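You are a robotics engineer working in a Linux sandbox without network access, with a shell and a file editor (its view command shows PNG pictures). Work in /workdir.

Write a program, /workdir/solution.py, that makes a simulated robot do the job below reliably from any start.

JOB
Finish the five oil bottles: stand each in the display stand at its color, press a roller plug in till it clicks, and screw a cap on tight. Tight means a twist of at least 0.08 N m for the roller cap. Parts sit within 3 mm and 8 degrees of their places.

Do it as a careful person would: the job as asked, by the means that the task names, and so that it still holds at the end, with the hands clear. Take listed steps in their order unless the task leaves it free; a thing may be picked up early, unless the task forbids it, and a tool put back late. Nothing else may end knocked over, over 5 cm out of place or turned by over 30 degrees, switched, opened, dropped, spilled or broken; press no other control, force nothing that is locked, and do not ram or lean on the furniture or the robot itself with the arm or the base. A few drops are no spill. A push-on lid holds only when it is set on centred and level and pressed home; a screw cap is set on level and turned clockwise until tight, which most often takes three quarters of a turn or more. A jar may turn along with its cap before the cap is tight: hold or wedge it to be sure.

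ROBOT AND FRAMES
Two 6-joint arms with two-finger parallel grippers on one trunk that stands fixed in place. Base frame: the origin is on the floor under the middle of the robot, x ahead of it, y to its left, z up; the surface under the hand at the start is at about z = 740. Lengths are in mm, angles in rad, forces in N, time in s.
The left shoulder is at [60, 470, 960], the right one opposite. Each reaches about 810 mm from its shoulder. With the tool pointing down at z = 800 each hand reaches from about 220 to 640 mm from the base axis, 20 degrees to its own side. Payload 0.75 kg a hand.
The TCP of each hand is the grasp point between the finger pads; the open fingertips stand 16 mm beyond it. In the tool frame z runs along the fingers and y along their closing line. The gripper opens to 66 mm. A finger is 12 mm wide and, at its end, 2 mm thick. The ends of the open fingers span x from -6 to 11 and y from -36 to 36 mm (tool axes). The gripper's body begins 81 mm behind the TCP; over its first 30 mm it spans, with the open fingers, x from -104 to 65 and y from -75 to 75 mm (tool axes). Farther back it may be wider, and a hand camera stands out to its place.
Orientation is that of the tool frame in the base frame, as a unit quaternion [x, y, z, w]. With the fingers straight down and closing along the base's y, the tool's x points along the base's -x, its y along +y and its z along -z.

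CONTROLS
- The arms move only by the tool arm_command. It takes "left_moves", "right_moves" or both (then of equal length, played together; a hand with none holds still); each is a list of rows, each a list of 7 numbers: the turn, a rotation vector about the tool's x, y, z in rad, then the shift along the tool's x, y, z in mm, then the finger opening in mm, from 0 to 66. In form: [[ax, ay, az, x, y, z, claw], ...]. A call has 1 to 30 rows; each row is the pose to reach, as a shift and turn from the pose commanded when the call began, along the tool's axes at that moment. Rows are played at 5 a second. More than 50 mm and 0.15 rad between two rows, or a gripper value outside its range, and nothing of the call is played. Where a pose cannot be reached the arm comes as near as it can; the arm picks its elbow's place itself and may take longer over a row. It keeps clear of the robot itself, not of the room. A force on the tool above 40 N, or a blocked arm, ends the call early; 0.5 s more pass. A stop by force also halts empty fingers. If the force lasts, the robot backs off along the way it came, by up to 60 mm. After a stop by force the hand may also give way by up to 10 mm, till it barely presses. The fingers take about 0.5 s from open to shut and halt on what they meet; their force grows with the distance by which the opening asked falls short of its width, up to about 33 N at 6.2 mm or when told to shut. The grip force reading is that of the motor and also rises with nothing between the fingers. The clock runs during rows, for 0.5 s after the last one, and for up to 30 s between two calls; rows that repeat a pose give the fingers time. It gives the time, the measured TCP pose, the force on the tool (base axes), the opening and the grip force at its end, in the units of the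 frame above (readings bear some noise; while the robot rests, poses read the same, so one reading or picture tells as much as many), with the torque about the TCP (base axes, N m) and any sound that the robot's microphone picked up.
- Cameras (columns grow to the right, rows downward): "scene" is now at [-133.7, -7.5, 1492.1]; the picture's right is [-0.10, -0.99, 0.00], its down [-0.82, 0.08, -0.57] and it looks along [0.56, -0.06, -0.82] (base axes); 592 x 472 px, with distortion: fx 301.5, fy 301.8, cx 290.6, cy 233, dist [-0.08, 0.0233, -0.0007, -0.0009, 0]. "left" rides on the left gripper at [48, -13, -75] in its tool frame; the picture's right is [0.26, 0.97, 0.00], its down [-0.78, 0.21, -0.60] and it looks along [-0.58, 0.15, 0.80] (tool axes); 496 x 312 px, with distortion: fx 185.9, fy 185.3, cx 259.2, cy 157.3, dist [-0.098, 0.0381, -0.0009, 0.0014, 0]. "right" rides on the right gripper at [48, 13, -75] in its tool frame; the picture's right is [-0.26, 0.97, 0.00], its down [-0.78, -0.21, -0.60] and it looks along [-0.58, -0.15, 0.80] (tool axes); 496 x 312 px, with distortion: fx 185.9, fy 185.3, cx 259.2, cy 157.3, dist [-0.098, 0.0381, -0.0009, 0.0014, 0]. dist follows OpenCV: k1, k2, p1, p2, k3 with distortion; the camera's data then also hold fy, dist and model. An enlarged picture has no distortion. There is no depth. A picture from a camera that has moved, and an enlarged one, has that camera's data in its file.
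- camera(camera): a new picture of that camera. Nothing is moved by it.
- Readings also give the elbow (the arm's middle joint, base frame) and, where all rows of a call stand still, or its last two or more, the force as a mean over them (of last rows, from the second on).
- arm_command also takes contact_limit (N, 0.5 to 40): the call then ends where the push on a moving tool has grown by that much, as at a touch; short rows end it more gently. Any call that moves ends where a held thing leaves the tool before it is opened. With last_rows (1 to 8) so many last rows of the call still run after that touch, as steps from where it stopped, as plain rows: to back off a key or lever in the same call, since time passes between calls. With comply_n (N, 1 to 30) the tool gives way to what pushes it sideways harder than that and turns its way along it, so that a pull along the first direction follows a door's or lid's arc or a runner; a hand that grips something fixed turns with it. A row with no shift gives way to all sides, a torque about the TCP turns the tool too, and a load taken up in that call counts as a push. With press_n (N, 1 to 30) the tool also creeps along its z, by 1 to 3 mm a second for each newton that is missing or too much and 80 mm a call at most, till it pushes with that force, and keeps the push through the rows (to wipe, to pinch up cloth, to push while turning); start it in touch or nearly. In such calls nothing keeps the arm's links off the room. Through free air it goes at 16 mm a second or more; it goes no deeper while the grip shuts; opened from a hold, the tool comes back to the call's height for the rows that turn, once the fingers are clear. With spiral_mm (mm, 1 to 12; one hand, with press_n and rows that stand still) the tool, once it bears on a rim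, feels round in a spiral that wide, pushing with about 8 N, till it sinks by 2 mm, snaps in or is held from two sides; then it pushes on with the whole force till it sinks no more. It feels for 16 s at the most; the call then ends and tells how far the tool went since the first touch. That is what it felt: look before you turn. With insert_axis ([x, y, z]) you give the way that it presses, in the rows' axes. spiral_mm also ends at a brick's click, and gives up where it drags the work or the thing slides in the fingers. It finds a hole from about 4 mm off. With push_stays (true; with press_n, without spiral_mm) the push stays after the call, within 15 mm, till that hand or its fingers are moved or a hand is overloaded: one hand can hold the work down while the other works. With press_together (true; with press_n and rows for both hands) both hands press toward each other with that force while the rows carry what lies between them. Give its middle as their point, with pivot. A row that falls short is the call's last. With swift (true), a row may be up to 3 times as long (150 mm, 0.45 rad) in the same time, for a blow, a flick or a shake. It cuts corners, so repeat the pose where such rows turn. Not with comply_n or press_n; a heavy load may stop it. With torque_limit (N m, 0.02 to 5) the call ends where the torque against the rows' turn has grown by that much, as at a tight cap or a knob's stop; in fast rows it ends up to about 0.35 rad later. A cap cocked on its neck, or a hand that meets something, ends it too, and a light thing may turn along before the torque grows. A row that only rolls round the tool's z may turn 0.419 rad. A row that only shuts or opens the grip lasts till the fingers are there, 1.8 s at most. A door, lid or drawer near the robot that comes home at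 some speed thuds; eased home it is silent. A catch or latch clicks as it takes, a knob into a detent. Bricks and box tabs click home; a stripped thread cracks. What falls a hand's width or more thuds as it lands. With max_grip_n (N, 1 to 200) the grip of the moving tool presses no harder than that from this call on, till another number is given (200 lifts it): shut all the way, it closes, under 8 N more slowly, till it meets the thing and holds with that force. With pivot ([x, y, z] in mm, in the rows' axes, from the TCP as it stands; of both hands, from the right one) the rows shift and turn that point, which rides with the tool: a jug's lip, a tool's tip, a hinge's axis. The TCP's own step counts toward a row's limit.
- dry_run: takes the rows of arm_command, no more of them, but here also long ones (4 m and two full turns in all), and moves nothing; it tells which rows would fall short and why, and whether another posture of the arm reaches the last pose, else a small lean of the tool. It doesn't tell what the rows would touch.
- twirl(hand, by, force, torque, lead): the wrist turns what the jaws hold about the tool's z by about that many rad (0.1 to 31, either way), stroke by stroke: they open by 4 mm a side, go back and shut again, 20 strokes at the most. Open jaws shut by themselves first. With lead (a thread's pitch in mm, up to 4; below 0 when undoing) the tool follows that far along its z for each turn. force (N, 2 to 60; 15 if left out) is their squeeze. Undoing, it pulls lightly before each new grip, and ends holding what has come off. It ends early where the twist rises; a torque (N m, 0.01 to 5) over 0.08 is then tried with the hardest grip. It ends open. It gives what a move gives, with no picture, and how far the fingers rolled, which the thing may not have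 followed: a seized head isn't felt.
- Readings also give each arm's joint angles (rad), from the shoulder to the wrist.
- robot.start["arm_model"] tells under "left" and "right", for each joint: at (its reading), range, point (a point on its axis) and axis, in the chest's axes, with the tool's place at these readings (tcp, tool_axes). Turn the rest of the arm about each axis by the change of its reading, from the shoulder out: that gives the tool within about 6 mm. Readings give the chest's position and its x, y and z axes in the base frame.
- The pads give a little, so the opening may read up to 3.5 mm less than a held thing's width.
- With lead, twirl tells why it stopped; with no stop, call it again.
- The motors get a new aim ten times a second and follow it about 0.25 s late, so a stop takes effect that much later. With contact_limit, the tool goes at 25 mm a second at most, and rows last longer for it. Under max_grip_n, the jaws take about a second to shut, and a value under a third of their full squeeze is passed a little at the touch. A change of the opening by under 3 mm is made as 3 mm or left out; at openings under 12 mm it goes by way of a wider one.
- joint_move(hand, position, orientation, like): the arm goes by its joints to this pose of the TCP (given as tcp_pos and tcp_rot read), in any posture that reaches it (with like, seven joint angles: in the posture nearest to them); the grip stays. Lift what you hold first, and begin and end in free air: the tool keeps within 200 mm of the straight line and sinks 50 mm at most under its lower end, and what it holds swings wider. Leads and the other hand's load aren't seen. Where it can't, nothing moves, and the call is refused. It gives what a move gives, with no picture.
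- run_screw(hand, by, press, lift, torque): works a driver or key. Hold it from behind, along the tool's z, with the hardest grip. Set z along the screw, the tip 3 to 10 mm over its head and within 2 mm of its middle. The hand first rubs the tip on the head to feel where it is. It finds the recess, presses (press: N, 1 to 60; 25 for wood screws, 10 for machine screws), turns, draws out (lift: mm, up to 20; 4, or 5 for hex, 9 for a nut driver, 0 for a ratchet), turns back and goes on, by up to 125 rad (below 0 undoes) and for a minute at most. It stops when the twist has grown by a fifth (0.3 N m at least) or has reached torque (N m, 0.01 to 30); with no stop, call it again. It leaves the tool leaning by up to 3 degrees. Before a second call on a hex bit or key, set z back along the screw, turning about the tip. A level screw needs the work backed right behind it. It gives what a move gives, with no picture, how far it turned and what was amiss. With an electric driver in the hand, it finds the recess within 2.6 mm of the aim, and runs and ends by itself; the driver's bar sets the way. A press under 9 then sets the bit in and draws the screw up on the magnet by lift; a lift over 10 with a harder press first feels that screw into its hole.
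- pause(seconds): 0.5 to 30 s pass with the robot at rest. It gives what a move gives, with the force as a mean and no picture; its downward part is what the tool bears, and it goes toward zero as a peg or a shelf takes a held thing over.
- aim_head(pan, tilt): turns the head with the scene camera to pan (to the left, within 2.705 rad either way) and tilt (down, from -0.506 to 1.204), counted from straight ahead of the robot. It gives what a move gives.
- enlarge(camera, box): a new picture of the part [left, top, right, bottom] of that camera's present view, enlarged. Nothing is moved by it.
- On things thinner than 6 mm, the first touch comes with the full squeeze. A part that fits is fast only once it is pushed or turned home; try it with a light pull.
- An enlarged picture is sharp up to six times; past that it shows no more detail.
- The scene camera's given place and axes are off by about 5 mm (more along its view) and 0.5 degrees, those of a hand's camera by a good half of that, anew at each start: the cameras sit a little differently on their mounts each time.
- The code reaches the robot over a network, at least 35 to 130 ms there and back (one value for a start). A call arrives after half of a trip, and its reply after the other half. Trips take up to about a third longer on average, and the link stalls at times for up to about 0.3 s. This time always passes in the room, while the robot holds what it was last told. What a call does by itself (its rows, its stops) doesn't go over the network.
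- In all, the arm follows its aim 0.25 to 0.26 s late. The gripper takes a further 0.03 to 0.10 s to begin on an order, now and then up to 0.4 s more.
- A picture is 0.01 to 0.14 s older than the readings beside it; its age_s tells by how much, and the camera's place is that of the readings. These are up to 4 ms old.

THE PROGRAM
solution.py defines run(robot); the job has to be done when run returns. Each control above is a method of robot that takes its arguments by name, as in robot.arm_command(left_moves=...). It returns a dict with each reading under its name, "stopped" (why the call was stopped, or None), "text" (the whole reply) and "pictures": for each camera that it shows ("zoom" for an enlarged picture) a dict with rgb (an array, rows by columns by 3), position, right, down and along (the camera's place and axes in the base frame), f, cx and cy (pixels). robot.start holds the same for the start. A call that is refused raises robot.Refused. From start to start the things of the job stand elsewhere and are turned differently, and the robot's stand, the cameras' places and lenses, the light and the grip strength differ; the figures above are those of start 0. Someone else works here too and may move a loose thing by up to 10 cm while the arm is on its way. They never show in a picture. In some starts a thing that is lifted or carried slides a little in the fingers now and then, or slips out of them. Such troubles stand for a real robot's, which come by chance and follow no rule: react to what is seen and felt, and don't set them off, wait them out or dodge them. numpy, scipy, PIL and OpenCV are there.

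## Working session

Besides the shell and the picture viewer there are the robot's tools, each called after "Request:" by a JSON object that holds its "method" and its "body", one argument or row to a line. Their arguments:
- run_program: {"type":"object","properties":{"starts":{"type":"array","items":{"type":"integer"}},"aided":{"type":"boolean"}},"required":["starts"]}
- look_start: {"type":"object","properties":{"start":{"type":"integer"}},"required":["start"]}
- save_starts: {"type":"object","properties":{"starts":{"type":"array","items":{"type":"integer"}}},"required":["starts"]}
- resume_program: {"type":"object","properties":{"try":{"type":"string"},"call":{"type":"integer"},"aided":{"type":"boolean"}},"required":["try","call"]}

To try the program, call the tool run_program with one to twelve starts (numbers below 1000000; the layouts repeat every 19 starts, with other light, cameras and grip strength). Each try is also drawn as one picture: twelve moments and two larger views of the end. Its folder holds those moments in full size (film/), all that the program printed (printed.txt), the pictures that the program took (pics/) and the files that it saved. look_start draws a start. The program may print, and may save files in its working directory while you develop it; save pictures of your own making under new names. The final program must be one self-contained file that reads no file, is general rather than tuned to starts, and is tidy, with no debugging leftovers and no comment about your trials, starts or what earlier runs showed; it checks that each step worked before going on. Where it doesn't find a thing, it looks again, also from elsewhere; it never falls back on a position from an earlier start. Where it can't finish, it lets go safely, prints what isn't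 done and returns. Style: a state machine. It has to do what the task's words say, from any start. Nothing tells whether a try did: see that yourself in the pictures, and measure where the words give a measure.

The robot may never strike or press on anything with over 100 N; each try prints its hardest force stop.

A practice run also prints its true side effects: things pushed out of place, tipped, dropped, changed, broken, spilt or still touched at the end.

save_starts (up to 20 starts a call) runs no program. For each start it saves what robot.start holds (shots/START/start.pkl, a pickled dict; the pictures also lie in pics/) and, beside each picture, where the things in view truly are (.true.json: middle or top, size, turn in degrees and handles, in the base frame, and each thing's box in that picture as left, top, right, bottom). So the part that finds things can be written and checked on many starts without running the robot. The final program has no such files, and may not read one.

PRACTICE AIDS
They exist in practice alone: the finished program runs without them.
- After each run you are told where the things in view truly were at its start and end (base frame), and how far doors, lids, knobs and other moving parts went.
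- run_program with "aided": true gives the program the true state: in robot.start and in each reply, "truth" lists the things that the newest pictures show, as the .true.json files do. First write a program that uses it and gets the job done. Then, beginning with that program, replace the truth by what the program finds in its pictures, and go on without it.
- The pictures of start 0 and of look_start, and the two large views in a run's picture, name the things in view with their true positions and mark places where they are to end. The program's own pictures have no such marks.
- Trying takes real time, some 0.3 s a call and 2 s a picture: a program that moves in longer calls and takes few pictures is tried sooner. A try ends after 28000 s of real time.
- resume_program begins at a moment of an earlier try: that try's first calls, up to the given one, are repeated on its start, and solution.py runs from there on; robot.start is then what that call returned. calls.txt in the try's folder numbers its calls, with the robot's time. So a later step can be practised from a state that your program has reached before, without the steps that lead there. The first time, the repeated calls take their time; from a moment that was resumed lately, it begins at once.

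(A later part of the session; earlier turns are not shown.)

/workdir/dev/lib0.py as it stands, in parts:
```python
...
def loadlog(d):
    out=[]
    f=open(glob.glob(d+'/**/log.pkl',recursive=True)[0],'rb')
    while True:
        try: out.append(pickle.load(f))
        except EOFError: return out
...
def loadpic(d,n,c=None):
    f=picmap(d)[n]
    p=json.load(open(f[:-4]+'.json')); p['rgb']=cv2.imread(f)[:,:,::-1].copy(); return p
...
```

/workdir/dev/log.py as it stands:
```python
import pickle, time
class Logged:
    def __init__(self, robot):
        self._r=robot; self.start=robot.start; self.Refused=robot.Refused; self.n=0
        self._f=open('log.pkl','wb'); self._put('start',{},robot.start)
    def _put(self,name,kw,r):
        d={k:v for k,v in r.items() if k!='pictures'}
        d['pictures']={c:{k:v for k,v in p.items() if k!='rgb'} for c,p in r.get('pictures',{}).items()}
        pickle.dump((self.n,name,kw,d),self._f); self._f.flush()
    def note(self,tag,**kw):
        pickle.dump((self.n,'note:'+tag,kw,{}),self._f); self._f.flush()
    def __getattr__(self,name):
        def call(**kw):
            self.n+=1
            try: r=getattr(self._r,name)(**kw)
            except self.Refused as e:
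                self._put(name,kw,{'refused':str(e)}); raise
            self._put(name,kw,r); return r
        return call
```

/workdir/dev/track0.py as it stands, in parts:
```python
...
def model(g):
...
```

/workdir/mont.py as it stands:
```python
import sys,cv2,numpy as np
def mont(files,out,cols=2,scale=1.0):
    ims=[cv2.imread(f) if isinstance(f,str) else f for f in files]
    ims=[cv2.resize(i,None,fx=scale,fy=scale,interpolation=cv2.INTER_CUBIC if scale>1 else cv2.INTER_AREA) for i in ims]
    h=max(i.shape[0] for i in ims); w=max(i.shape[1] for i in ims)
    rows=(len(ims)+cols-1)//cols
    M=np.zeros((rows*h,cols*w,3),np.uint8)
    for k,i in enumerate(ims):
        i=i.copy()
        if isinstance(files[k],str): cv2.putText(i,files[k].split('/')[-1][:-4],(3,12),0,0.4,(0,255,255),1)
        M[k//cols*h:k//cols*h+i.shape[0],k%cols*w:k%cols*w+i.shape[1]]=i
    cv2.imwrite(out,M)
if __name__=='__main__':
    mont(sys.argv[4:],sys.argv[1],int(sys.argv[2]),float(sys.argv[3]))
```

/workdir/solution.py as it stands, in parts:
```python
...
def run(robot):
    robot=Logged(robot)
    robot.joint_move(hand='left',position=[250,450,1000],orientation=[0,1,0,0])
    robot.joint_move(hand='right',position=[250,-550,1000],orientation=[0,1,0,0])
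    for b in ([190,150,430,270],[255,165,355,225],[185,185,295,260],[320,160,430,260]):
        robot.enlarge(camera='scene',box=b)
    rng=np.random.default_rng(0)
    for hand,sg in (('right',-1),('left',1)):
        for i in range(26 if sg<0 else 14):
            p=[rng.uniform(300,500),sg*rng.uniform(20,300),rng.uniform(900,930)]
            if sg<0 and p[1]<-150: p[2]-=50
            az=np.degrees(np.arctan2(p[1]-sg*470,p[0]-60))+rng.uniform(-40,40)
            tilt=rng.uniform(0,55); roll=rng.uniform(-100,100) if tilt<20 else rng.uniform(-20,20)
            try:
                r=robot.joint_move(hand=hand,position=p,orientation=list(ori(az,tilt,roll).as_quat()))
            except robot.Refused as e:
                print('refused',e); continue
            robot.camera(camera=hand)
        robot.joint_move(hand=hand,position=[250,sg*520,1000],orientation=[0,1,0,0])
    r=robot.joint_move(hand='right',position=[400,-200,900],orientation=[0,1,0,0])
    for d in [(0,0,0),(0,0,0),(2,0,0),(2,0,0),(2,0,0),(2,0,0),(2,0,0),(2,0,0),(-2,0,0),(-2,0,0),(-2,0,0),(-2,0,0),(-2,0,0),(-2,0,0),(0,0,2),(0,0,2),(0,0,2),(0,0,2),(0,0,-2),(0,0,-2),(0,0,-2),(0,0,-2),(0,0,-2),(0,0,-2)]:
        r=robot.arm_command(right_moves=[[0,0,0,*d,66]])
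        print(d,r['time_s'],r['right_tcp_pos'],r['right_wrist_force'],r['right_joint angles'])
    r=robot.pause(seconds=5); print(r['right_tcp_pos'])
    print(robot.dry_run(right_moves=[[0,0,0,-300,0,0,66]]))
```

```bash
mkdir -p /workdir/src; cd /workdir; cat > src/10_base.py <<'E'
"""Finish five roller bottles: stand them at their colours, plug them, cap them.

Lengths are in mm, angles in rad, poses are 4 x 4 matrices in the base frame.
"""
import itertools

import cv2
import numpy as np
from scipy.spatial.transform import Rotation

UP = np.array([0.0, 0.0, 1.0])
DEG = np.pi / 180
inv = np.linalg.inv
norm = np.linalg.norm


# ---------------------------------------------------------------- geometry

def pose(rotation=None, position=None):
    out = np.eye(4)
    if rotation is not None:
        out[:3, :3] = rotation
    if position is not None:
        out[:3, 3] = position
    return out


def to_pose(twist):
    return pose(Rotation.from_rotvec(twist[:3]).as_matrix(), twist[3:6])


def to_twist(frame):
    return np.r_[Rotation.from_matrix(frame[:3, :3]).as_rotvec(), frame[:3, 3]]


def shifted(frame, shift):
    out = frame.copy()
    out[..., :3, 3] += shift
    return out


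def apply(frame, points):
    return np.asarray(points, float) @ frame[:3, :3].T + frame[:3, 3]


def unit(vector):
    return vector / np.maximum(norm(vector, axis=-1, keepdims=True), 1e-9)


def wrap(angle):
    return (angle + np.pi) % (2 * np.pi) - np.pi


def turn(axis, angle):
    """Rotation matrices about the coordinate axis 0, 1 or 2."""
    angle = np.asarray(angle, float)
    i, j = (axis + 1) % 3, (axis + 2) % 3
    out = np.zeros(angle.shape + (3, 3))
    out[..., axis, axis] = 1
    out[..., i, i] = out[..., j, j] = np.cos(angle)
    out[..., j, i] = np.sin(angle)
    out[..., i, j] = -np.sin(angle)
    return out


def about(point, rotation):
    """The motion that turns about a point."""
    return pose(rotation, point - rotation @ point)


def between(start, end, share):
    twist = to_twist(inv(start) @ end)
    return start @ to_pose(twist * share)


def jacobian(function, x, steps):
    value = function(x)
    columns = [(function(x + step * axis) - value) / step for step, axis in zip(steps, np.eye(len(x)))]
    return value, np.stack(columns, -1)


E
cat > src/20_kin.py <<'E'
# -------------------------------------------------------------- kinematics

class Kinematics:
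    """Waist, shoulder, elbow and a spherical wrist."""

    UPPER_ARM = np.array([60.0, 0.0, 300.0])
    FOREARM = 300.0
    HAND = 199.5

    def __init__(self, model, chest):
        self.shoulder = np.add(chest, model["point"][1])
        self.sense = np.sign(model["axis"][0][2])
        self.low, self.high = np.delete(np.array(model["range"]), 2, 0).T

    def chain(self, q):
        """The tool's pose, and a point and the axis of each joint."""
        waist = turn(2, self.sense * q[0])
        upper = waist @ turn(1, q[1])
        fore = upper @ turn(1, q[2])
        rolled = fore @ turn(2, self.sense * q[3])
        tool = rolled @ turn(1, q[4]) @ turn(2, self.sense * q[5])
        elbow = self.shoulder + upper @ self.UPPER_ARM
        wrist = elbow + fore[:, 2] * self.FOREARM
        points = np.array([self.shoulder, self.shoulder, elbow, wrist, wrist, wrist])
        axes = np.array([UP * self.sense, waist[:, 1], waist[:, 1],
                         fore[:, 2] * self.sense, rolled[:, 1], tool[:, 2] * self.sense])
        return pose(tool, wrist + tool[:, 2] * self.HAND), points, axes

    def forward(self, q):
        return self.chain(q)[0]

    def levers(self, q, point):
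        """Joint torques in N m for each newton of a force at the point."""
        _, points, axes = self.chain(q)
        return np.cross(axes, point - points) / 1000

    def weight(self, q):
        """Joint torques in N m from the arm's own weight."""
        tool, points, axes = self.chain(q)
        links = ((1, 8.8, 0.3 * points[1] + 0.7 * points[2]), (2, 6.9, (points[2] + points[3]) / 2),
                 (5, 8.8, points[3] + 90 * tool[:3, 2]))
        return sum(-load * np.cross(axes, centre - points)[:, 2] * (np.arange(6) <= last)
                   for last, load, centre in links) / 1000

    def solve(self, frames):
        """Both wrist postures for each pose, and the reach left over."""
        wrist = frames[..., :3, 3] - self.HAND * frames[..., :3, 2] - self.shoulder
        upper, span = norm(self.UPPER_ARM), norm(wrist, axis=-1)
        bend = np.arccos(np.clip((span ** 2 - upper ** 2 - self.FOREARM ** 2) / (2 * upper * self.FOREARM), -1, 1))
        crank = np.arctan2(self.UPPER_ARM[0], self.UPPER_ARM[2])
        waist = np.arctan2(wrist[..., 1], wrist[..., 0])
        shoulder = (np.arccos(wrist[..., 2] / span) - crank
                    - np.arctan2(self.FOREARM * np.sin(bend), upper + self.FOREARM * np.cos(bend)))
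        elbow = bend + crank
        rest = np.swapaxes(turn(2, waist) @ turn(1, shoulder + elbow), -1, -2) @ frames[..., :3, :3]
        roll = np.arctan2(rest[..., 1, 2], rest[..., 0, 2])
        pitch = np.arccos(np.clip(rest[..., 2, 2], -1, 1))
        spin = np.arctan2(rest[..., 2, 1], -rest[..., 2, 0])
        postures = [np.stack([self.sense * waist, shoulder, elbow, self.sense * wrap(roll + flip),
                              sign * pitch, self.sense * wrap(spin + flip)], -1)
                    for sign, flip in ((1, 0), (-1, np.pi))]
        return np.stack(postures, -2), upper + self.FOREARM - span

    def nearest(self, frame, like):
        postures, _ = self.solve(frame)
        return postures[np.argmin(abs(postures - like).sum(1))]

    def slack(self, q):
        """How far the nearest joint is from the end of its range."""
        return np.minimum(q - self.low, self.high - q).min(-1)


E
cat > src/30_view.py <<'E'
# ---------------------------------------------------------------- pictures

class View:
    """A picture with its lens and the camera's pose."""

    def __init__(self, picture):
        self.image = np.asarray(picture["rgb"], np.float32)
        self.size = np.array(self.image.shape[1::-1])
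        self.focal = np.array([picture["f"], picture.get("fy", picture["f"])])
        self.middle = np.array([picture["cx"], picture["cy"]])
        self.dist = picture.get("dist")
        u, _, vt = np.linalg.svd(np.array([picture["right"], picture["down"], picture["along"]]).T)
        self.given = pose(u @ vt, picture["position"])
        self.pose = self.given
        self.hidden = np.zeros(self.image.shape[:2], np.uint8)

    def lens(self, local):
        depth = np.maximum(local[..., 2], 1e-3)
        x, y = local[..., 0] / depth, local[..., 1] / depth
        if self.dist is not None:
            k1, k2, p1, p2, k3 = self.dist
            r2 = np.minimum(x * x + y * y, 4.0)
            gain = 1 + r2 * (k1 + r2 * (k2 + r2 * k3))
            x, y = np.clip(x, -20, 20), np.clip(y, -20, 20)
            x, y = (x * gain + 2 * p1 * x * y + p2 * (r2 + 2 * x * x),
                    y * gain + 2 * p2 * x * y + p1 * (r2 + 2 * y * y))
        return np.stack([x, y], -1) * self.focal + self.middle

    def project(self, points):
        return self.lens(apply(inv(self.pose), points))

    def on_plane(self, pixels, height):
        """Where the rays of these pixels meet a level plane."""
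        flat = (np.asarray(pixels, float) - self.middle) / self.focal
        if self.dist is not None:
            flat = cv2.undistortPoints(flat.reshape(-1, 1, 2), np.eye(3), np.array(self.dist, float)).reshape(flat.shape)
        rays = np.concatenate([flat, np.ones(flat.shape[:-1] + (1,))], -1) @ self.pose[:3, :3].T
        return self.pose[:3, 3] + rays * (height - self.pose[2, 3]) / rays[..., 2:]

    def lookup(self, table, pixels):
        index = np.clip(np.rint(pixels), 0, self.size - 1).astype(int)
        return table[index[..., 1], index[..., 0]]

    def shows(self, pixels, border=3):
        inside = ((pixels > border) & (pixels < self.size - 1 - border)).all(-1)
        return inside & (self.lookup(self.hidden, pixels) == 0)

    def sample(self, pixels, image=None):
        grid = np.asarray(pixels, np.float32)
        return cv2.remap(self.image if image is None else image, grid[..., 0], grid[..., 1],
                         cv2.INTER_CUBIC, borderMode=cv2.BORDER_REPLICATE)

    def edges(self, pixels, normals, reach, image=None):
        """Offset along each normal to the clearest edge nearby, and its contrast."""
        steps = np.arange(-reach - 1, reach + 1.01, 0.5)
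        profile = self.sample(pixels[:, None] + steps[None, :, None] * normals[:, None], image)
        slope = norm(profile[:, 2:] - profile[:, :-2], axis=2)
        peak = (slope[:, 1:-1] >= slope[:, 2:]) & (slope[:, 1:-1] > slope[:, :-2])
        score = np.where(peak, slope[:, 1:-1], 0) * np.exp(-0.5 * (steps[2:-2] / reach) ** 2)
        best, rows = score.argmax(1), np.arange(len(score))
        a, b, c = slope[rows, best], slope[rows, best + 1], slope[rows, best + 2]
        return steps[best + 2] + np.clip(0.25 * (a - c) / np.minimum(a - 2 * b + c, -1e-6), -0.5, 0.5), score.max(1)


E
cat > src/40_board.py <<'E'
# ------------------------------------------------------ board, stand, racks

class Block:
    """A wooden block with a row of five holes, in the board's frame (z = 0 on its top)."""

    def __init__(self, centre, half, top, row, pitch, radius, floor):
        self.centre, self.half, self.top = np.array(centre, float), np.array(half, float), top
        self.radius, self.floor = radius, floor
        self.holes = np.array([[row, centre[1] + k * pitch, floor] for k in range(-2, 3)], float)


BOARD_HALF = np.array([140.0, 320.0])
BOARD_THICK = 9.0
STAND = Block((45, 0), (36, 122), 28.0, 53, 47, 10.4, 6.0)
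BOTTLE_RACK = Block((-70, 179), (21, 121), 15.5, -70, 48, 10.7, 4.0)
PLUG_RACK = Block((-85, -180), (15, 110.5), 11.5, -85, 45, 5.5, 4.0)
BLOCKS = (STAND, BOTTLE_RACK, PLUG_RACK)
PATCH_ROW, PATCH_HALF = 24.0, (8.7, 16.5)


def board_outline():
    """Points on the edges of the board and its blocks: place, tangent, whether a side lies below."""
    points, tangents, brinks = [], [], []

    def rectangle(centre, half, height, step, brink):
        corners = np.c_[np.add(centre, np.multiply(half, [[-1, -1], [1, -1], [1, 1], [-1, 1]])), [height] * 4]
        for a, b in zip(corners, np.roll(corners, -1, 0)):
            count = int(norm(b - a) / step)
            points.extend(a + (b - a) * (np.arange(count)[:, None] + 0.5) / count)
            tangents.extend([unit(b - a)] * count)
            brinks.extend([brink] * count)

    rectangle((0, 0), BOARD_HALF, 0, 7, True)
    ring = turn(2, np.arange(16) * np.pi / 8)
    for block in BLOCKS:
        rectangle(block.centre, block.half, block.top, 5.5, True)
        for x, y, _ in block.holes:
            points.extend([x, y, block.top] + block.radius * ring[:, :, 0])
            tangents.extend(ring[:, :, 1])
            brinks.extend([False] * len(ring))
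    for _, y, _ in STAND.holes:
        rectangle((PATCH_ROW, y), PATCH_HALF, STAND.top, 4, False)
    return np.array(points), np.array(tangents), np.array(brinks)


class Board:
    """The bottling board, which is also the landmark that every camera is measured against."""

    def __init__(self, frame):
        self.frame = frame
        self.height = frame[2, 3]
        points, tangents, self.brinks = board_outline()
        self.points, self.tangents = apply(frame, points), tangents @ frame[:3, :3].T

    def holes(self, block):
        return apply(self.frame, block.holes)

    def visible(self, view, camera):
        local = apply(inv(camera), self.points)
        pixels = view.lens(local)
        along = unit(view.lens(local + 0.2 * self.tangents @ camera[:3, :3]) - pixels)
        side_shows = ((camera[:3, 3] - self.points) * np.cross(self.tangents, UP)).sum(1) > 0
        keep = (local[:, 2] > 15) & view.shows(pixels) & ~(self.brinks & side_shows)
        return self.points[keep], pixels[keep], np.c_[along[:, 1], -along[:, 0]][keep]

    def guesses(self, view, span, pivot):
        """Camera poses, turned by up to span, under which the outline best meets the picture's edges."""
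        points, _, normals = self.visible(view, view.pose)
        smooth = np.log(cv2.GaussianBlur(view.image, (0, 0), 1.5) + 25)
        gx, gy = cv2.Sobel(smooth, -1, 1, 0) / 8, cv2.Sobel(smooth, -1, 0, 1) / 8
        xx, yy, xy = (gx * gx).sum(2), (gy * gy).sum(2), (gx * gy).sum(2)
        field = np.dstack([xx - yy, 2 * xy]) / (xx + yy + 0.012 ** 2)[..., None]
        field[view.hidden > 0] = field[[0, -1]] = field[:, [0, -1]] = 0
        wanted = np.c_[normals[:, 0] ** 2 - normals[:, 1] ** 2, 2 * normals.prod(1)][::2]
        steps = np.linspace(-span, span, 27)
        turns = np.stack(np.meshgrid(steps, steps, steps[1::2]), -1).reshape(-1, 3)
        matrices, centre = Rotation.from_rotvec(turns).as_matrix(), pivot * UP
        local = apply(inv(view.pose), points[::2]) - centre
        score = np.concatenate([(view.lookup(field, view.lens(local @ batch + centre)) * wanted).sum((1, 2))
                                for batch in np.array_split(matrices, 20)])
        for _ in range(6):
            best = score.argmax()
            yield view.pose @ about(centre, matrices[best])
            score[norm(turns - turns[best], axis=1) < span / 3.5] = -np.inf

    def fit(self, view, guess, spread, reaches=(7, 5, 3, 2, 2)):
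        """The camera's pose from the outline: pose, information from the picture, matches, their share."""
        twist, prior = np.zeros(6), inv(spread)
        for reach in reaches:
            points, pixels, normals = self.visible(view, guess @ to_pose(twist))
            total = len(points)
            if total < 20:
                return guess, np.zeros((6, 6)), 0, 0.0
            offsets, contrast = view.edges(pixels, normals, reach)
            found = pixels + offsets[:, None] * normals
            scale = reach / 6

            def miss(x):
                return ((view.lens(apply(inv(guess @ to_pose(x)), points)) - found) * normals).sum(1)

            for power in (1, 1, 2, 2):
                error, slope = jacobian(miss, twist, [1e-4] * 3 + [0.01] * 3)
                weight = (contrast > 9) / (1 + (error / scale) ** 2) ** power / (5 * scale ** 2)
                information = slope.T @ (slope * weight[:, None])
                twist = twist - np.linalg.solve(information + prior, slope.T @ (weight * error) + prior @ twist)
        matches = int(((abs(miss(twist)) < 0.6) & (contrast > 9)).sum())
        return guess @ to_pose(twist), information, matches, matches / total


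E
cat > dev/e2.py <<'E'
def ori(az,tilt,roll=0):
    return turn(2,az*DEG)@turn(1,np.pi-tilt*DEG)@turn(2,roll*DEG)
def quat(R): return [float(x) for x in Rotation.from_matrix(R).as_quat()]
def run(robot):
    robot=Logged(robot)
    sv=View(robot.start['pictures']['scene'])
    robot.joint_move(hand='left',position=[250,450,1000],orientation=[0,1,0,0])
    for hand,sg in (('right',1),('left',-1)):
      for az,tilt,roll,op in [(90,90,0,66),(90,90,35,66),(90,90,-35,66),(90,90,-55,30),(90,90,55,30),(90,90,90,30),(90,90,-90,0),(0,0,0,0),(0,35,0,0)][:9 if sg>0 else 5]:
        p=np.array([330,-40*sg,950.]); R=ori(az*sg,tilt,roll)
        try: robot.joint_move(hand=hand,position=list(p),orientation=quat(R))
        except robot.Refused as e: print(e); continue
        robot.arm_command(**{hand+'_moves':[[0,0,0,0,0,0,op]]*4})
        c=sv.project(p-R[:,2]*90)
        robot.enlarge(camera='scene',box=[int(c[0]-85),int(c[1]-68),int(c[0]+85),int(c[1]+68)])
      robot.joint_move(hand=hand,position=[450,-330*sg,900],orientation=quat(ori(-30*sg,20)))
      for op in (66,50,40,30,20,14,0):
        robot.arm_command(**{hand+'_moves':[[0,0,0,0,0,0,op]]*4})
        robot.camera(camera=hand)
        robot.enlarge(camera=hand,box=[175,60,345,167])
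      robot.joint_move(hand=hand,position=[250,-520*sg,1000],orientation=[0,1,0,0])
    # does the stand slide?
    robot.joint_move(hand='right',position=[482,-160,860],orientation=quat(ori(0,0)))
    r=robot.arm_command(right_moves=[[0,0,0,0,0,9*i,0] for i in range(1,11)]);print(r['right_tcp_pos'])
    r=robot.arm_command(right_moves=[[0,0,0,0,6*i,0,0] for i in range(1,14)]);print(r['right_tcp_pos'],r['right_wrist_force'])
    r=robot.arm_command(right_moves=[[0,0,0,0,-6*i,0,0] for i in range(1,14)])
    robot.joint_move(hand='right',position=[250,-520,1000],orientation=[0,1,0,0])
    print([t for t in robot.camera(camera='scene')['truth'] if 'stand' in t['name'] or 'board' in t['name']])
E
cat src/10* src/20* src/30* src/40* dev/log.py dev/e2.py > solution.py
```

```text
(no output)
```

Request:
{"method": "run_program", "body": {
  "starts": [1],
  "aided": true
}}

```text
start 1: the program ran to its end; ended at 108 s after 95 calls; force stops 0; side effects: none; picture: runs/005_start1/film.png
truly, at the start (base frame, mm): lavender blend bottle middle [308.0, 154.0, 783.0], turned 16.0 degrees; mint blend bottle middle [405.0, 263.0, 783.0], turned 121.0 degrees; rose blend bottle middle [380.0, 6.0, 783.0], turned -163.0 degrees; lemon blend bottle middle [331.0, 240.0, 783.0], turned -94.0 degrees; juniper blend bottle middle [410.0, 189.0, 783.0], turned 103.0 degrees; roller plug middle [370.0, -64.0, 756.0], turned -65.0 degrees; roller cap middle [426.0, -158.0, 759.0], turned -6.0 degrees; roller plug middle [397.0, -116.0, 756.0], turned -97.0 degrees; roller cap middle [437.0, -235.0, 765.0], turned 0.0 degrees; roller plug middle [327.0, -191.0, 756.0], turned -21.0 degrees; roller cap middle [437.0, -285.0, 765.0], turned 0.0 degrees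; roller plug middle [406.0, -210.0, 756.0], turned 88.0 degrees; roller cap middle [529.0, -192.0, 759.0], turned -27.0 degrees; roller plug middle [352.0, -345.0, 747.0], turned -125.0 degrees; roller cap middle [594.0, -251.0, 750.0], turned 88.0 degrees; display stand middle [482.0, -10.0, 763.0], turned -90.0 degrees
truly, at the end (base frame, mm): lavender blend bottle middle [308.0, 153.0, 783.0], turned 16.0 degrees; mint blend bottle middle [405.0, 262.0, 783.0], turned 121.0 degrees; rose blend bottle middle [380.0, 5.0, 783.0], turned -163.0 degrees; lemon blend bottle middle [331.0, 239.0, 783.0], turned -94.0 degrees; juniper blend bottle middle [410.0, 188.0, 783.0], turned 103.0 degrees; roller plug middle [370.0, -65.0, 756.0], turned -66.0 degrees; roller cap middle [426.0, -160.0, 759.0], turned -6.0 degrees; roller plug middle [396.0, -117.0, 756.0], turned -97.0 degrees; roller cap middle [437.0, -237.0, 765.0], turned 0.0 degrees; roller plug middle [327.0, -192.0, 756.0], turned -21.0 degrees; roller cap middle [437.0, -287.0, 765.0], turned 0.0 degrees; roller plug middle [406.0, -211.0, 756.0], turned 88.0 degrees; roller cap middle [529.0, -194.0, 759.0], turned -27.0 degrees; roller plug middle [352.0, -345.0, 747.0], turned -125.0 degrees; roller cap middle [594.0, -251.0, 750.0], turned 88.0 degrees
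[480.9, -161.8, 767.3]
[483.9, -90.6, 764.6] [-16.2, -18.0, 6.2]
[]
```

```bash
cd /workdir/runs/005_start1; ls film; python3 /workdir/mont.py /tmp/m.png 3 0.8 $(ls pics/*_zoom.png | head -9); python3 /workdir/mont.py /tmp/m2.png 2 1 $(ls film/*.png | tail -2)
```

```text
00_0s.png
01_14s.png
02_22s.png
03_35s.png
04_46s.png
05_53s.png
06_69s.png
07_76s.png
08_88s.png
09_100s.png
10_106s.png
11_108s.png
```

View /tmp/m.png

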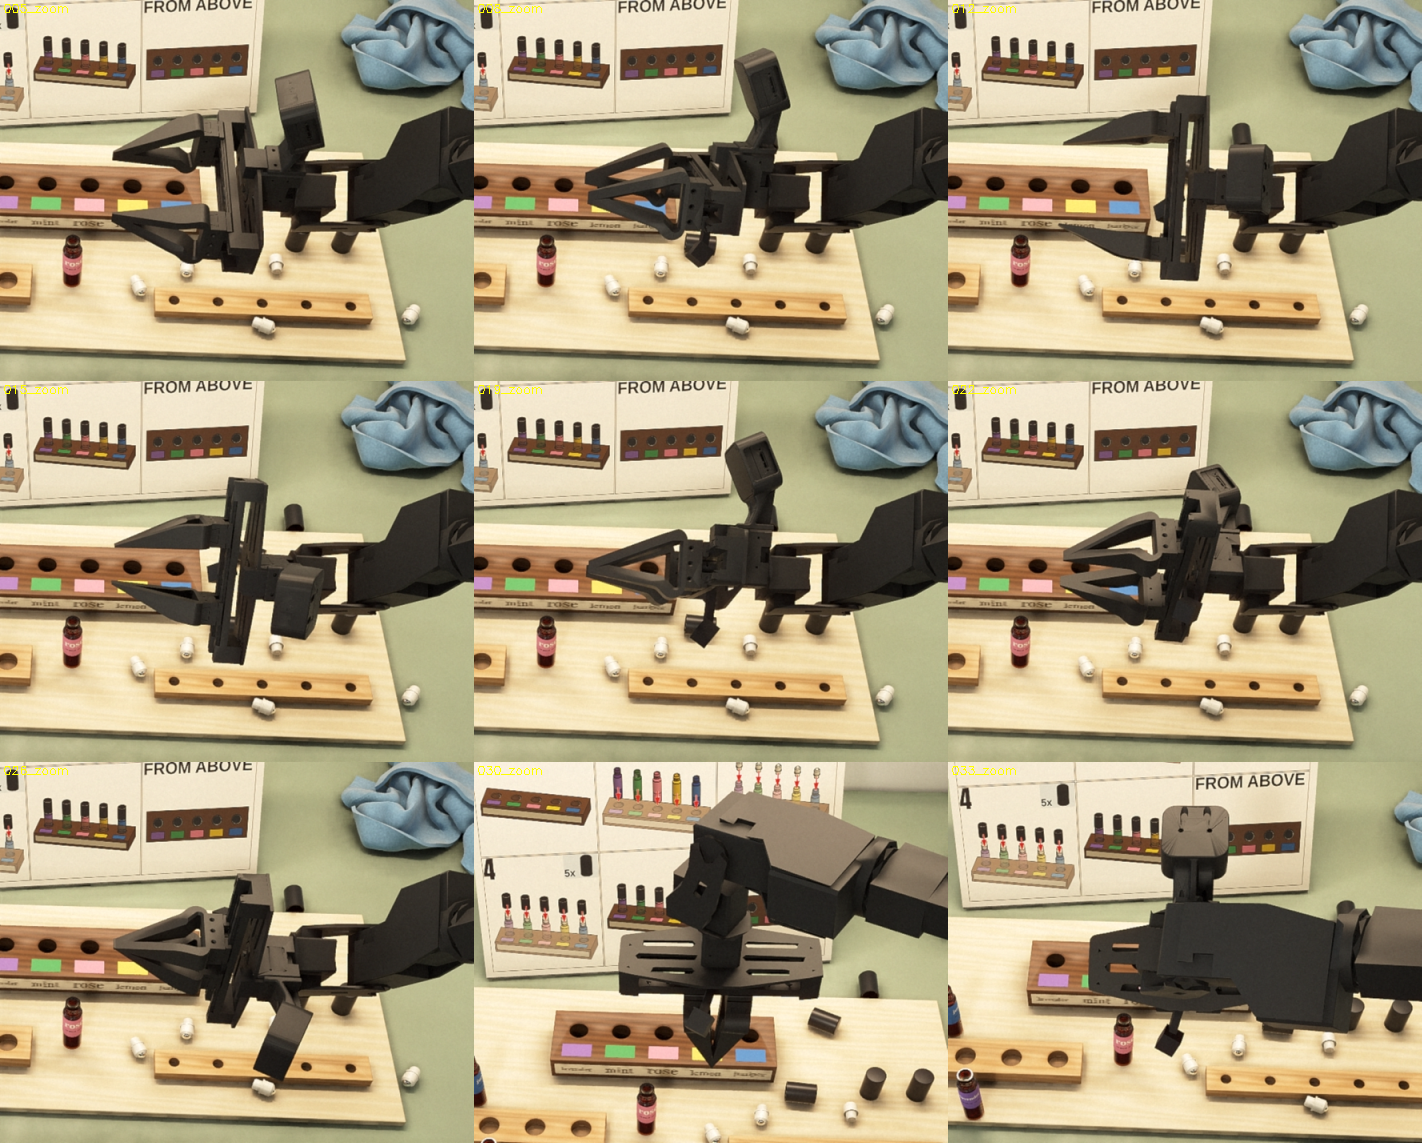

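View /tmp/m2.png

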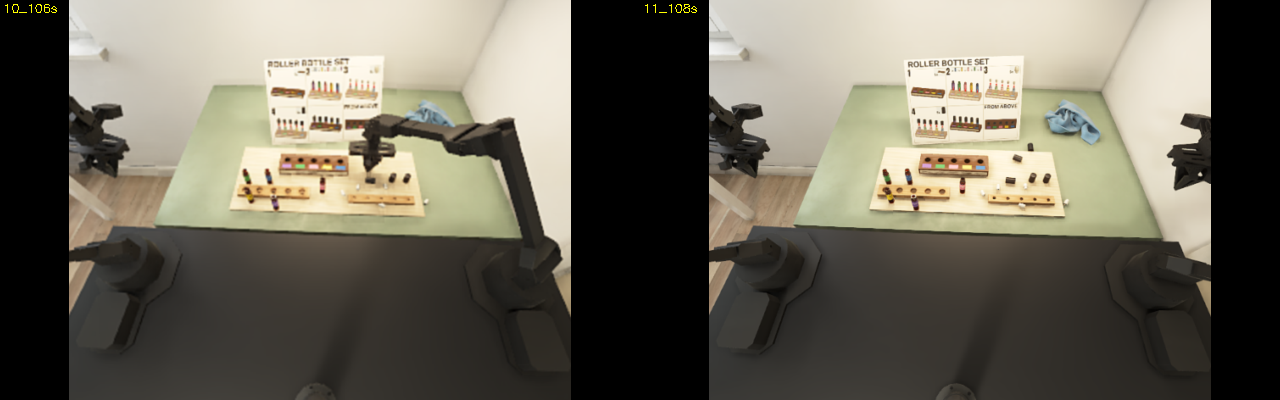

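```bash
cd /workdir; cat > dev/env.py <<'E'
import glob,sys,os
sys.path.insert(0,'/workdir'); sys.path.insert(0,'/workdir/dev')
from lib0 import loadlog,loadpic,picmap
from mont import mont
import pickle,json
for f in sorted(glob.glob('/workdir/src/*.py')): exec(compile(open(f).read(),f,'exec'))
np.set_printoptions(precision=2,suppress=True,linewidth=220)
def Tof(r,h): return pose(Rotation.from_quat(r[h+'_tcp_rot']).as_matrix(),r[h+'_tcp_pos'])
E
cat > /tmp/a.py <<'E'
exec(open('/workdir/dev/env.py').read())
d='/workdir/runs/005_start1'; L=loadlog(d)
zs=[n for n,name,kw,r in L if name=='enlarge' and kw['camera']=='scene']
ims=[]
for n,ax in ((zs[4],0),(zs[2],1)):
    v=View(loadpic(d,n)); T=Tof(L[n-1][3],'right')
    zz,aa=np.meshgrid(np.arange(-230,40,.25),np.arange(-130,90,.25) if ax==0 else np.arange(-90,90,.25))
    P=np.zeros(zz.shape+(3,)); P[...,2]=zz; P[...,ax]=aa
    im=np.clip(255*(np.clip(v.sample(v.project(apply(T,P))),0,255)/255)**.6,0,255).astype(np.uint8)[:,:,::-1].copy()
    for z in range(-220,40,20): x=(z+230)*4; im[::3,x]=(255,0,0); cv2.putText(im,str(z),(x+2,12),0,.45,(0,0,255))
    for a in range(int(aa.min())+10,90,20): y=int((a-aa.min())*4); im[y,::3]=(255,0,0); cv2.putText(im,str(a),(2,y-2),0,.45,(0,0,255))
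    ims.append(im)
cv2.imwrite('/tmp/m.png',cv2.resize(np.vstack(ims),None,fx=.8,fy=.8,interpolation=cv2.INTER_AREA))
zs=[n for n,name,kw,r in L if name=='enlarge' and kw['camera']!='scene']
mont([(255*(loadpic(d,n)['rgb'][:,:,::-1]/255)**.55).astype(np.uint8) for n in (zs[2],zs[4],zs[6],zs[9],zs[11],zs[13])],'/tmp/m2.png',3,1)
print([(L[n-2][3]['right_opening'],L[n-2][3]['left_opening']) for n in zs])
E
python3 /tmp/a.py
```

```text
[(65.9, 65.9), (50.0, 65.9), (40.0, 65.9), (29.9, 65.9), (20.2, 65.9), (14.0, 65.9), (0.0, 65.9), (0.0, 65.9), (0.0, 50.0), (0.0, 40.0), (0.0, 29.9), (0.0, 20.2), (0.0, 14.0), (0.0, 0.0)]
```

View /tmp/m.png

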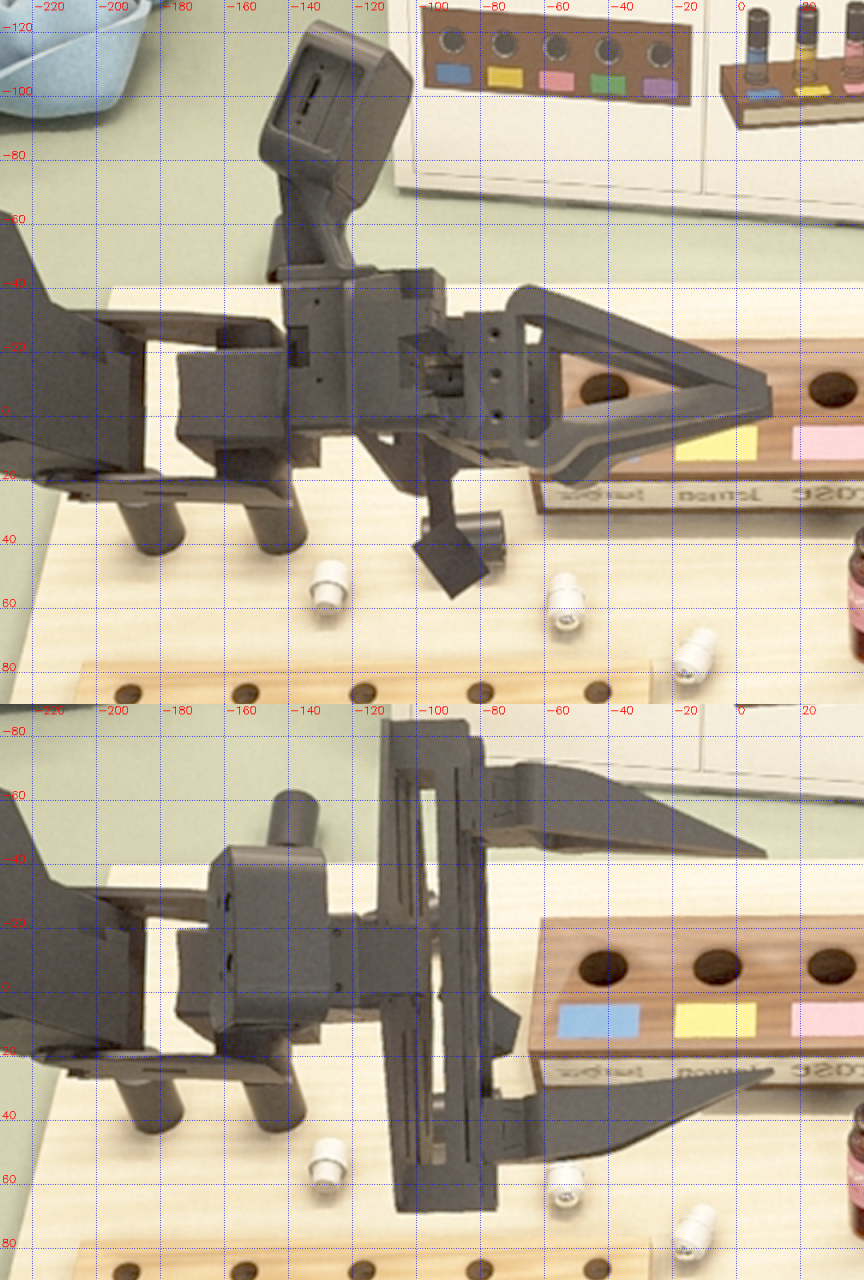

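View /tmp/m2.png

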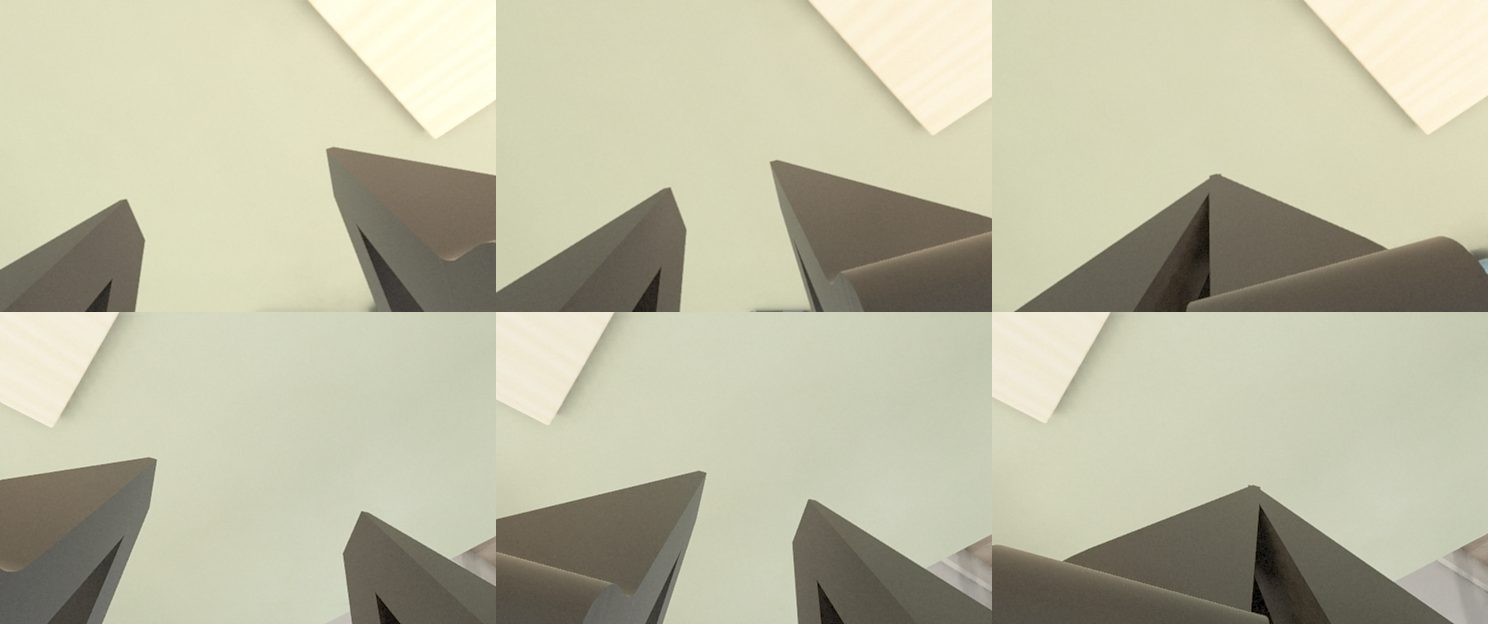

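```bash
cd /workdir; cat > src/50_arm.py <<'E'
# -------------------------------------------------------------------- arms

class Trouble(Exception):
    """A step did not work; the state machine decides how to go on."""


class Calibration:
    """Where a hand truly is, learnt from its camera's views of the board.

    The unknowns are six joint offsets, the camera's seat on the hand, the shoulder's
    place and how far each joint bends under weight. What the newest view leaves over
    is put down to play in the joints and holds until the arm next travels.
    """

    SPREAD = np.r_[np.array([1.5, 1.5, 1.5, 3, 3, 3]) * DEG, [0.3 * DEG] * 3, [2.0] * 3, [5.0] * 3,
                   np.array([0.01, 0.08, 0.25, 0.5, 0.5, 0.01]) * DEG]
    PLAY = np.array([0.08, 0.05, 0.07, 0.25, 0.15, 0.2]) * DEG
    STEPS = SPREAD * 1e-3

    def __init__(self, kinematics, mount):
        self.kin, self.nominal_mount = kinematics, mount
        self.values, self.spread = np.zeros(len(self.SPREAD)), np.diag(self.SPREAD ** 2)
        self.play = np.zeros(6)
        self.sightings = []

    def bend(self, q, values):
        return values[:6] + values[15:] * self.kin.weight(q)

    def mount(self, values=None):
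        return self.nominal_mount @ to_pose((self.values if values is None else values)[6:12])

    def tool(self, q, values=None, play=None):
        values = self.values if values is None else values
        play = self.play if play is None else play
        return shifted(self.kin.forward(q + self.bend(q, values) + play), values[12:15])

    def joints(self, frame, like):
        """The joint readings at which the tool truly has this pose."""
        true = self.kin.nearest(shifted(frame, -self.values[12:15]), like + self.values[:6])
        return true - self.bend(true - self.values[:6], self.values) - self.play

    def linearise(self, q, camera):
        def miss(x):
            return to_twist(inv(camera) @ self.tool(q, x[6:], x[:6]) @ self.mount(x[6:]))

        error, slope = jacobian(miss, np.r_[np.zeros(6), self.values], np.r_[[1e-5] * 6, self.STEPS])
        return error, slope[:, 6:], slope[:, :6] * self.PLAY

    def camera_spread(self, q):
        _, slope, play = self.linearise(q, self.tool(q) @ self.mount())
        return slope @ self.spread @ slope.T + play @ play.T + np.diag([0.001 ** 2] * 3 + [0.2 ** 2] * 3)

    def learn(self, q, camera, information):
        noise = inv(information + np.diag([1.0] * 3 + [1e-4] * 3)) + np.diag([0.0007 ** 2] * 3 + [0.12 ** 2] * 3)
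        self.sightings.append({"q": q, "camera": camera, "noise": noise})
        for _ in range(4):
            normal, pull = np.diag(self.SPREAD ** -2.0), self.values / self.SPREAD ** 2
            for seen in self.sightings:
                if "at" not in seen or abs(self.values - seen["at"])[:6].max() > 0.2 * DEG:
                    seen["at"], seen["model"] = self.values, self.linearise(seen["q"], seen["camera"])
                error, slope, play = seen["model"]
                error = error + slope @ (self.values - seen["at"])
                weight = inv(seen["noise"] + play @ play.T)
                trust = 1 / (1 + error @ weight @ error / 20) if "used" in seen else 1.0
                seen["used"] = True
                normal, pull = normal + trust * slope.T @ weight @ slope, pull + trust * slope.T @ weight @ error
            self.values, self.spread = self.values - np.linalg.solve(normal, pull), inv(normal)
        error, _, play = self.linearise(q, camera)
        self.play = -self.PLAY * (play.T @ np.linalg.solve(noise + play @ play.T, error))


class Arm:
    """One arm, moved by true poses, with its joints' friction and softness allowed for."""

    FRICTION = np.array([3.0, 17.0, 9.3, 3.5, 4.3, 4.0]) / 1000
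    SAG = np.array([0, 3.2, 1.7, 10, 4, 0]) / 1000
    STIFFNESS = np.array([45.0, 105, 175, 10, 37, 10])

    def __init__(self, robot, side):
        self.robot, self.side = robot, side
        self.kin = Kinematics(robot.start["arm_model"][side], robot.start["chest position"])
        self.read(robot.start)
        self.commanded, self.claw = self.reading, self.opening
        self.cal = Calibration(self.kin, inv(self.reading) @ View(robot.start["pictures"][side]).given)

    def read(self, reply):
        side = self.side
        self.reply = reply
        self.reading = pose(Rotation.from_quat(reply[side + "_tcp_rot"]).as_matrix(), reply[side + "_tcp_pos"])
        self.q = self.polish(np.delete(reply[side + "_joint angles"], 2), self.reading)
        self.opening = reply[side + "_opening"]

    def polish(self, q, reading):
        """Joint angles near q that agree with the finer pose reading."""
        frame, points, axes = self.kin.chain(q)
        slope = np.c_[axes * 100, np.cross(axes, frame[:3, 3] - points)].T
        error = np.r_[100 * to_twist(reading @ inv(frame))[:3], reading[:3, 3] - frame[:3, 3]]
        return q + np.linalg.solve(slope.T @ slope + 900 * np.eye(6), slope.T @ error)

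    @property
    def tool(self):
        return self.cal.tool(self.q)

    def rest(self, q):
        """The command under which the joints stay at q."""
        return q - self.SAG * self.kin.weight(q)

    def travel(self, frame, like):
        """Go through free air by the joints."""
        self.cal.play = np.zeros(6)
        q = self.cal.joints(frame, like)
        aim = self.rest(q) + self.FRICTION * np.clip((q - self.q) / 0.01, -1, 1)
        target = self.kin.forward(aim)
        try:
            reply = self.robot.joint_move(hand=self.side, position=target[:3, 3].tolist(),
                                          orientation=Rotation.from_matrix(target[:3, :3]).as_quat().tolist(),
                                          like=np.insert(aim, 2, 0).tolist())
        except self.robot.Refused as refusal:
            raise Trouble(f"a move was refused: {refusal}") from None
        self.finish(reply, target)

    def play(self, aims, claw=None, **options):
        """Play joint commands as rows."""
        self.claw = self.claw if claw is None else float(claw)
        for first in range(0, len(aims), 30):
            frames = [self.kin.forward(aim) for aim in aims[first:first + 30]]
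            rows = [[*to_twist(inv(self.commanded) @ frame).tolist(), self.claw] for frame in frames]
            try:
                reply = self.robot.arm_command(**{self.side + "_moves": rows}, **options)
            except self.robot.Refused as refusal:
                raise Trouble(f"a move was refused: {refusal}") from None
            self.finish(reply, frames[-1])

    def finish(self, reply, target):
        self.read(reply)
        self.commanded = self.reading if reply["stopped"] else target
        if reply["stopped"]:
            raise Trouble(f"the {self.side} arm stopped: {reply['stopped']}")

    def aims(self, frames, hold=3):
        """Joint commands that lead the tool through these poses, each joint ahead by its friction."""
        path = [self.q]
        for frame in frames:
            path.append(self.cal.joints(frame, path[-1]))
        aims, lead = [], np.zeros(6)
        for before, q in zip(path, path[1:]):
            lead = np.clip(lead + (q - before) / 0.0004, -1, 1)
            aims.append(self.rest(q) + self.FRICTION * lead)
        return aims + aims[-1:] * hold + [self.rest(path[-1])]

    def line(self, frame, speed=50.0, claw=None, start=None):
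        """Go straight to a pose, at a speed in mm a second."""
        start = self.tool if start is None else start
        twist = to_twist(inv(start) @ frame)
        count = int(max(norm(twist[3:]) / (0.2 * speed), norm(twist[:3]) / 0.08)) + 1
        self.play(self.aims([between(start, frame, (k + 1) / count) for k in range(count)]), claw)

    def settle(self, frame, within=0.35, tries=5):
        """Nudge the tool until it reads as being at the pose."""
        extra = np.zeros(6)
        for _ in range(tries):
            if norm(self.tool[:3, 3] - frame[:3, 3]) < within:
                return
            goal = self.cal.joints(frame, self.q)
            error = goal - self.q
            extra = np.where(extra * error > 0, extra, 0)
            push = self.FRICTION * np.clip(error / 0.0004, -1, 1) + extra
            self.play([self.rest(goal) + push] * 4 + [self.rest(goal)])
            extra = np.clip(extra + 0.8 * (goal - self.q), -0.004, 0.004)

    def fingers(self, opening, **options):
        self.play([self.rest(self.q)] * 4, opening, **options)

    def picture(self, box=None):
        """A picture from this hand's camera, whole or enlarged, with the best known pose."""
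        if box is None:
            view = View(self.robot.camera(camera=self.side)["pictures"][self.side])
        else:
            view = View(self.robot.enlarge(camera=self.side, box=box)["pictures"]["zoom"])
        self.reading = view.given @ inv(self.cal.nominal_mount)
        self.q = self.polish(self.q, self.reading)
        view.pose = self.tool @ self.cal.mount()
        for finger in finger_hulls(self.opening):
            hide(view, apply(self.tool, finger), 0.012 * view.focal[0])
        return view

    def locate(self, board):
        """Measure the hand's pose against the board."""
        view = self.picture()
        spread = self.cal.camera_spread(self.q)
        unsure = np.sqrt(np.trace(spread[:3, :3]))
        guesses = board.guesses(view, min(3 * unsure, 11 * DEG), 60) if unsure > 0.7 * DEG else [view.pose]
        camera, information, matches, share = max((board.fit(view, guess, 4 * spread) for guess in guesses),
                                                  key=lambda fit: fit[2])
        if matches > 60 and share > 0.5:
            self.cal.learn(self.q, camera, information)
            view.pose = self.tool @ self.cal.mount()
        view.matches, view.share = matches, share
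        return view


FINGER_SECTIONS = ((16.0, -3.0, 8.0, 2.0), (-40.0, -21.0, 29.0, 22.0), (-62.0, -29.0, 27.0, 27.0))


def finger_hulls(opening):
    """Points along the edges of the two wedge-shaped fingers, in the tool frame."""
    corners = np.array([[[x, opening / 2 + y, z] for x in (back, front) for y in (0, thick)]
                        for z, back, front, thick in FINGER_SECTIONS])
    points = np.concatenate([np.linspace(a, b, 8).reshape(-1, 3) for a, b in zip(corners, corners[1:])])
    return points, points * [1, -1, 1]


def hide(view, points, margin):
    """Mark what lies behind a convex body as not to be seen."""
    local = apply(inv(view.pose), points)
    local = local[local[:, 2] > 5]
    if len(local) > 2:
        hull = cv2.convexHull(np.clip(view.lens(local), -9000, 9000).astype(np.int32))
        cv2.fillConvexPoly(view.hidden, hull, 1)
        cv2.polylines(view.hidden, [hull], True, 1, max(1, int(2 * margin)))


E
cat > dev/exp.py <<'E'
def ori(az,tilt,roll=0):
    return turn(2,az*DEG)@turn(1,np.pi-tilt*DEG)@turn(2,roll*DEG)
def extra(r):
    return ' | '.join(l for l in r['text'].split('\n') if not l.startswith(('left_','right_','chest','head','time_s','left joints','right joints')))
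def go(a,T):
    qs,_=a.kin.solve(T); a.travel(T,qs[np.argmin(abs(qs[:,3]))])
def azim(a,p): return np.degrees(np.arctan2(p[1]-a.kin.shoulder[1],p[0]-a.kin.shoulder[0]))
def park(a): go(a,pose(ori(0,0),[300,-450*a.kin.sense,950]))
def calib(a,board):
    c=board.frame[:3,3]; sg=a.kin.sense
    for dx,dy,z,az,tilt,roll in [(-70,-120,930,0,0,0),(-70,-120,900,0,0,70),(-60,-100,900,0,0,-70),(-80,-60,900,20,20,0),(-90,-60,900,70,25,0),(-100,-200,890,60,15,0),(-60,-40,880,40,35,0)]:
        go(a,pose(ori(az*sg,tilt,roll*sg),[c[0]+dx,c[1]+dy*sg,z])); a.fingers(40); v=a.locate(board)
np.set_printoptions(precision=2,suppress=True,linewidth=220)
import sys
OUT=open('out.txt','w')
def P(*a): print(*a,file=OUT,flush=True)
E
cat > dev/e3.py <<'E'
def run(robot):
    robot=Logged(robot)
    board=Board(pose(None,[437,-10,749]))
    L,R=Arm(robot,'left'),Arm(robot,'right')
    park(L); calib(R,board); park(R); calib(L,board)
    for a in (L,R): P(a.cal.values/np.r_[[DEG]*9,[1]*6,[DEG]*6],len(a.cal.sightings))
    def tr(cam,key): 
        P([(t['name'][:6],t['centre'],t['yaw'],t['tilt'],t['foot_top_z']) for t in robot.camera(camera=cam)['truth'] if any(k in t['name'] for k in key)])
    def mv(a,T,speed=30,settle=True):
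        a.line(T,speed); P('line',a.tool[:3,3]-T[:3,3],(a.q-a.cal.joints(T,a.q))*1000,a.reply[a.side+'_wrist_force'],extra(a.reply))
        if settle:
            n=robot.n; a.settle(T); P('  settled',robot.n-n,a.tool[:3,3]-T[:3,3])
    for name,p,k in (('rose',[380,6],2),('lemon',[331,240],1),('mint',[405,263],3)):
        tilt=35
        g=pose(ori(azim(L,p),tilt),[*p,749+46])@pose(None,[-2.5,0,-6])
        go(L,shifted(g,[0,0,70])); t=L.tool; v=L.locate(board); P('loc',v.matches,v.share,L.tool[:3,3]-t[:3,3])
        mv(L,g); L.fingers(0); P(L.opening)
        mv(L,shifted(g,[0,0,90]),settle=False)
        h=board.holes(STAND)[k]
        g=pose(ori(azim(L,h),tilt),[h[0],h[1],777+46+6])@pose(None,[-2.5,0,-6])
        go(L,shifted(g,[0,0,60])); t=L.tool; v=L.locate(board); P('loc',v.matches,v.share,L.tool[:3,3]-t[:3,3])
        mv(L,g); t=L.tool; v=L.locate(board); P('loc',v.matches,v.share,L.tool[:3,3]-t[:3,3])
        L.settle(g); L.picture([130,0,390,164])
        mv(L,shifted(g,[0,0,-14]),15,False)
        mv(L,shifted(g,[0,0,-36]),15,False)
        L.fingers(32); mv(L,shifted(g,[0,0,50]),settle=False); tr('scene',[name,'stand'])
    park(L)
    robot.enlarge(camera='scene',box=[255,150,355,230])
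    pickle.dump({a.side:(a.cal.values,a.cal.spread,a.cal.nominal_mount,a.cal.sightings) for a in (L,R)},open('cal.pkl','wb'))
    robot.pause(seconds=.5)
E
cat src/*.py dev/log.py dev/exp.py dev/e3.py > solution.py
```

```text
(no output)
```

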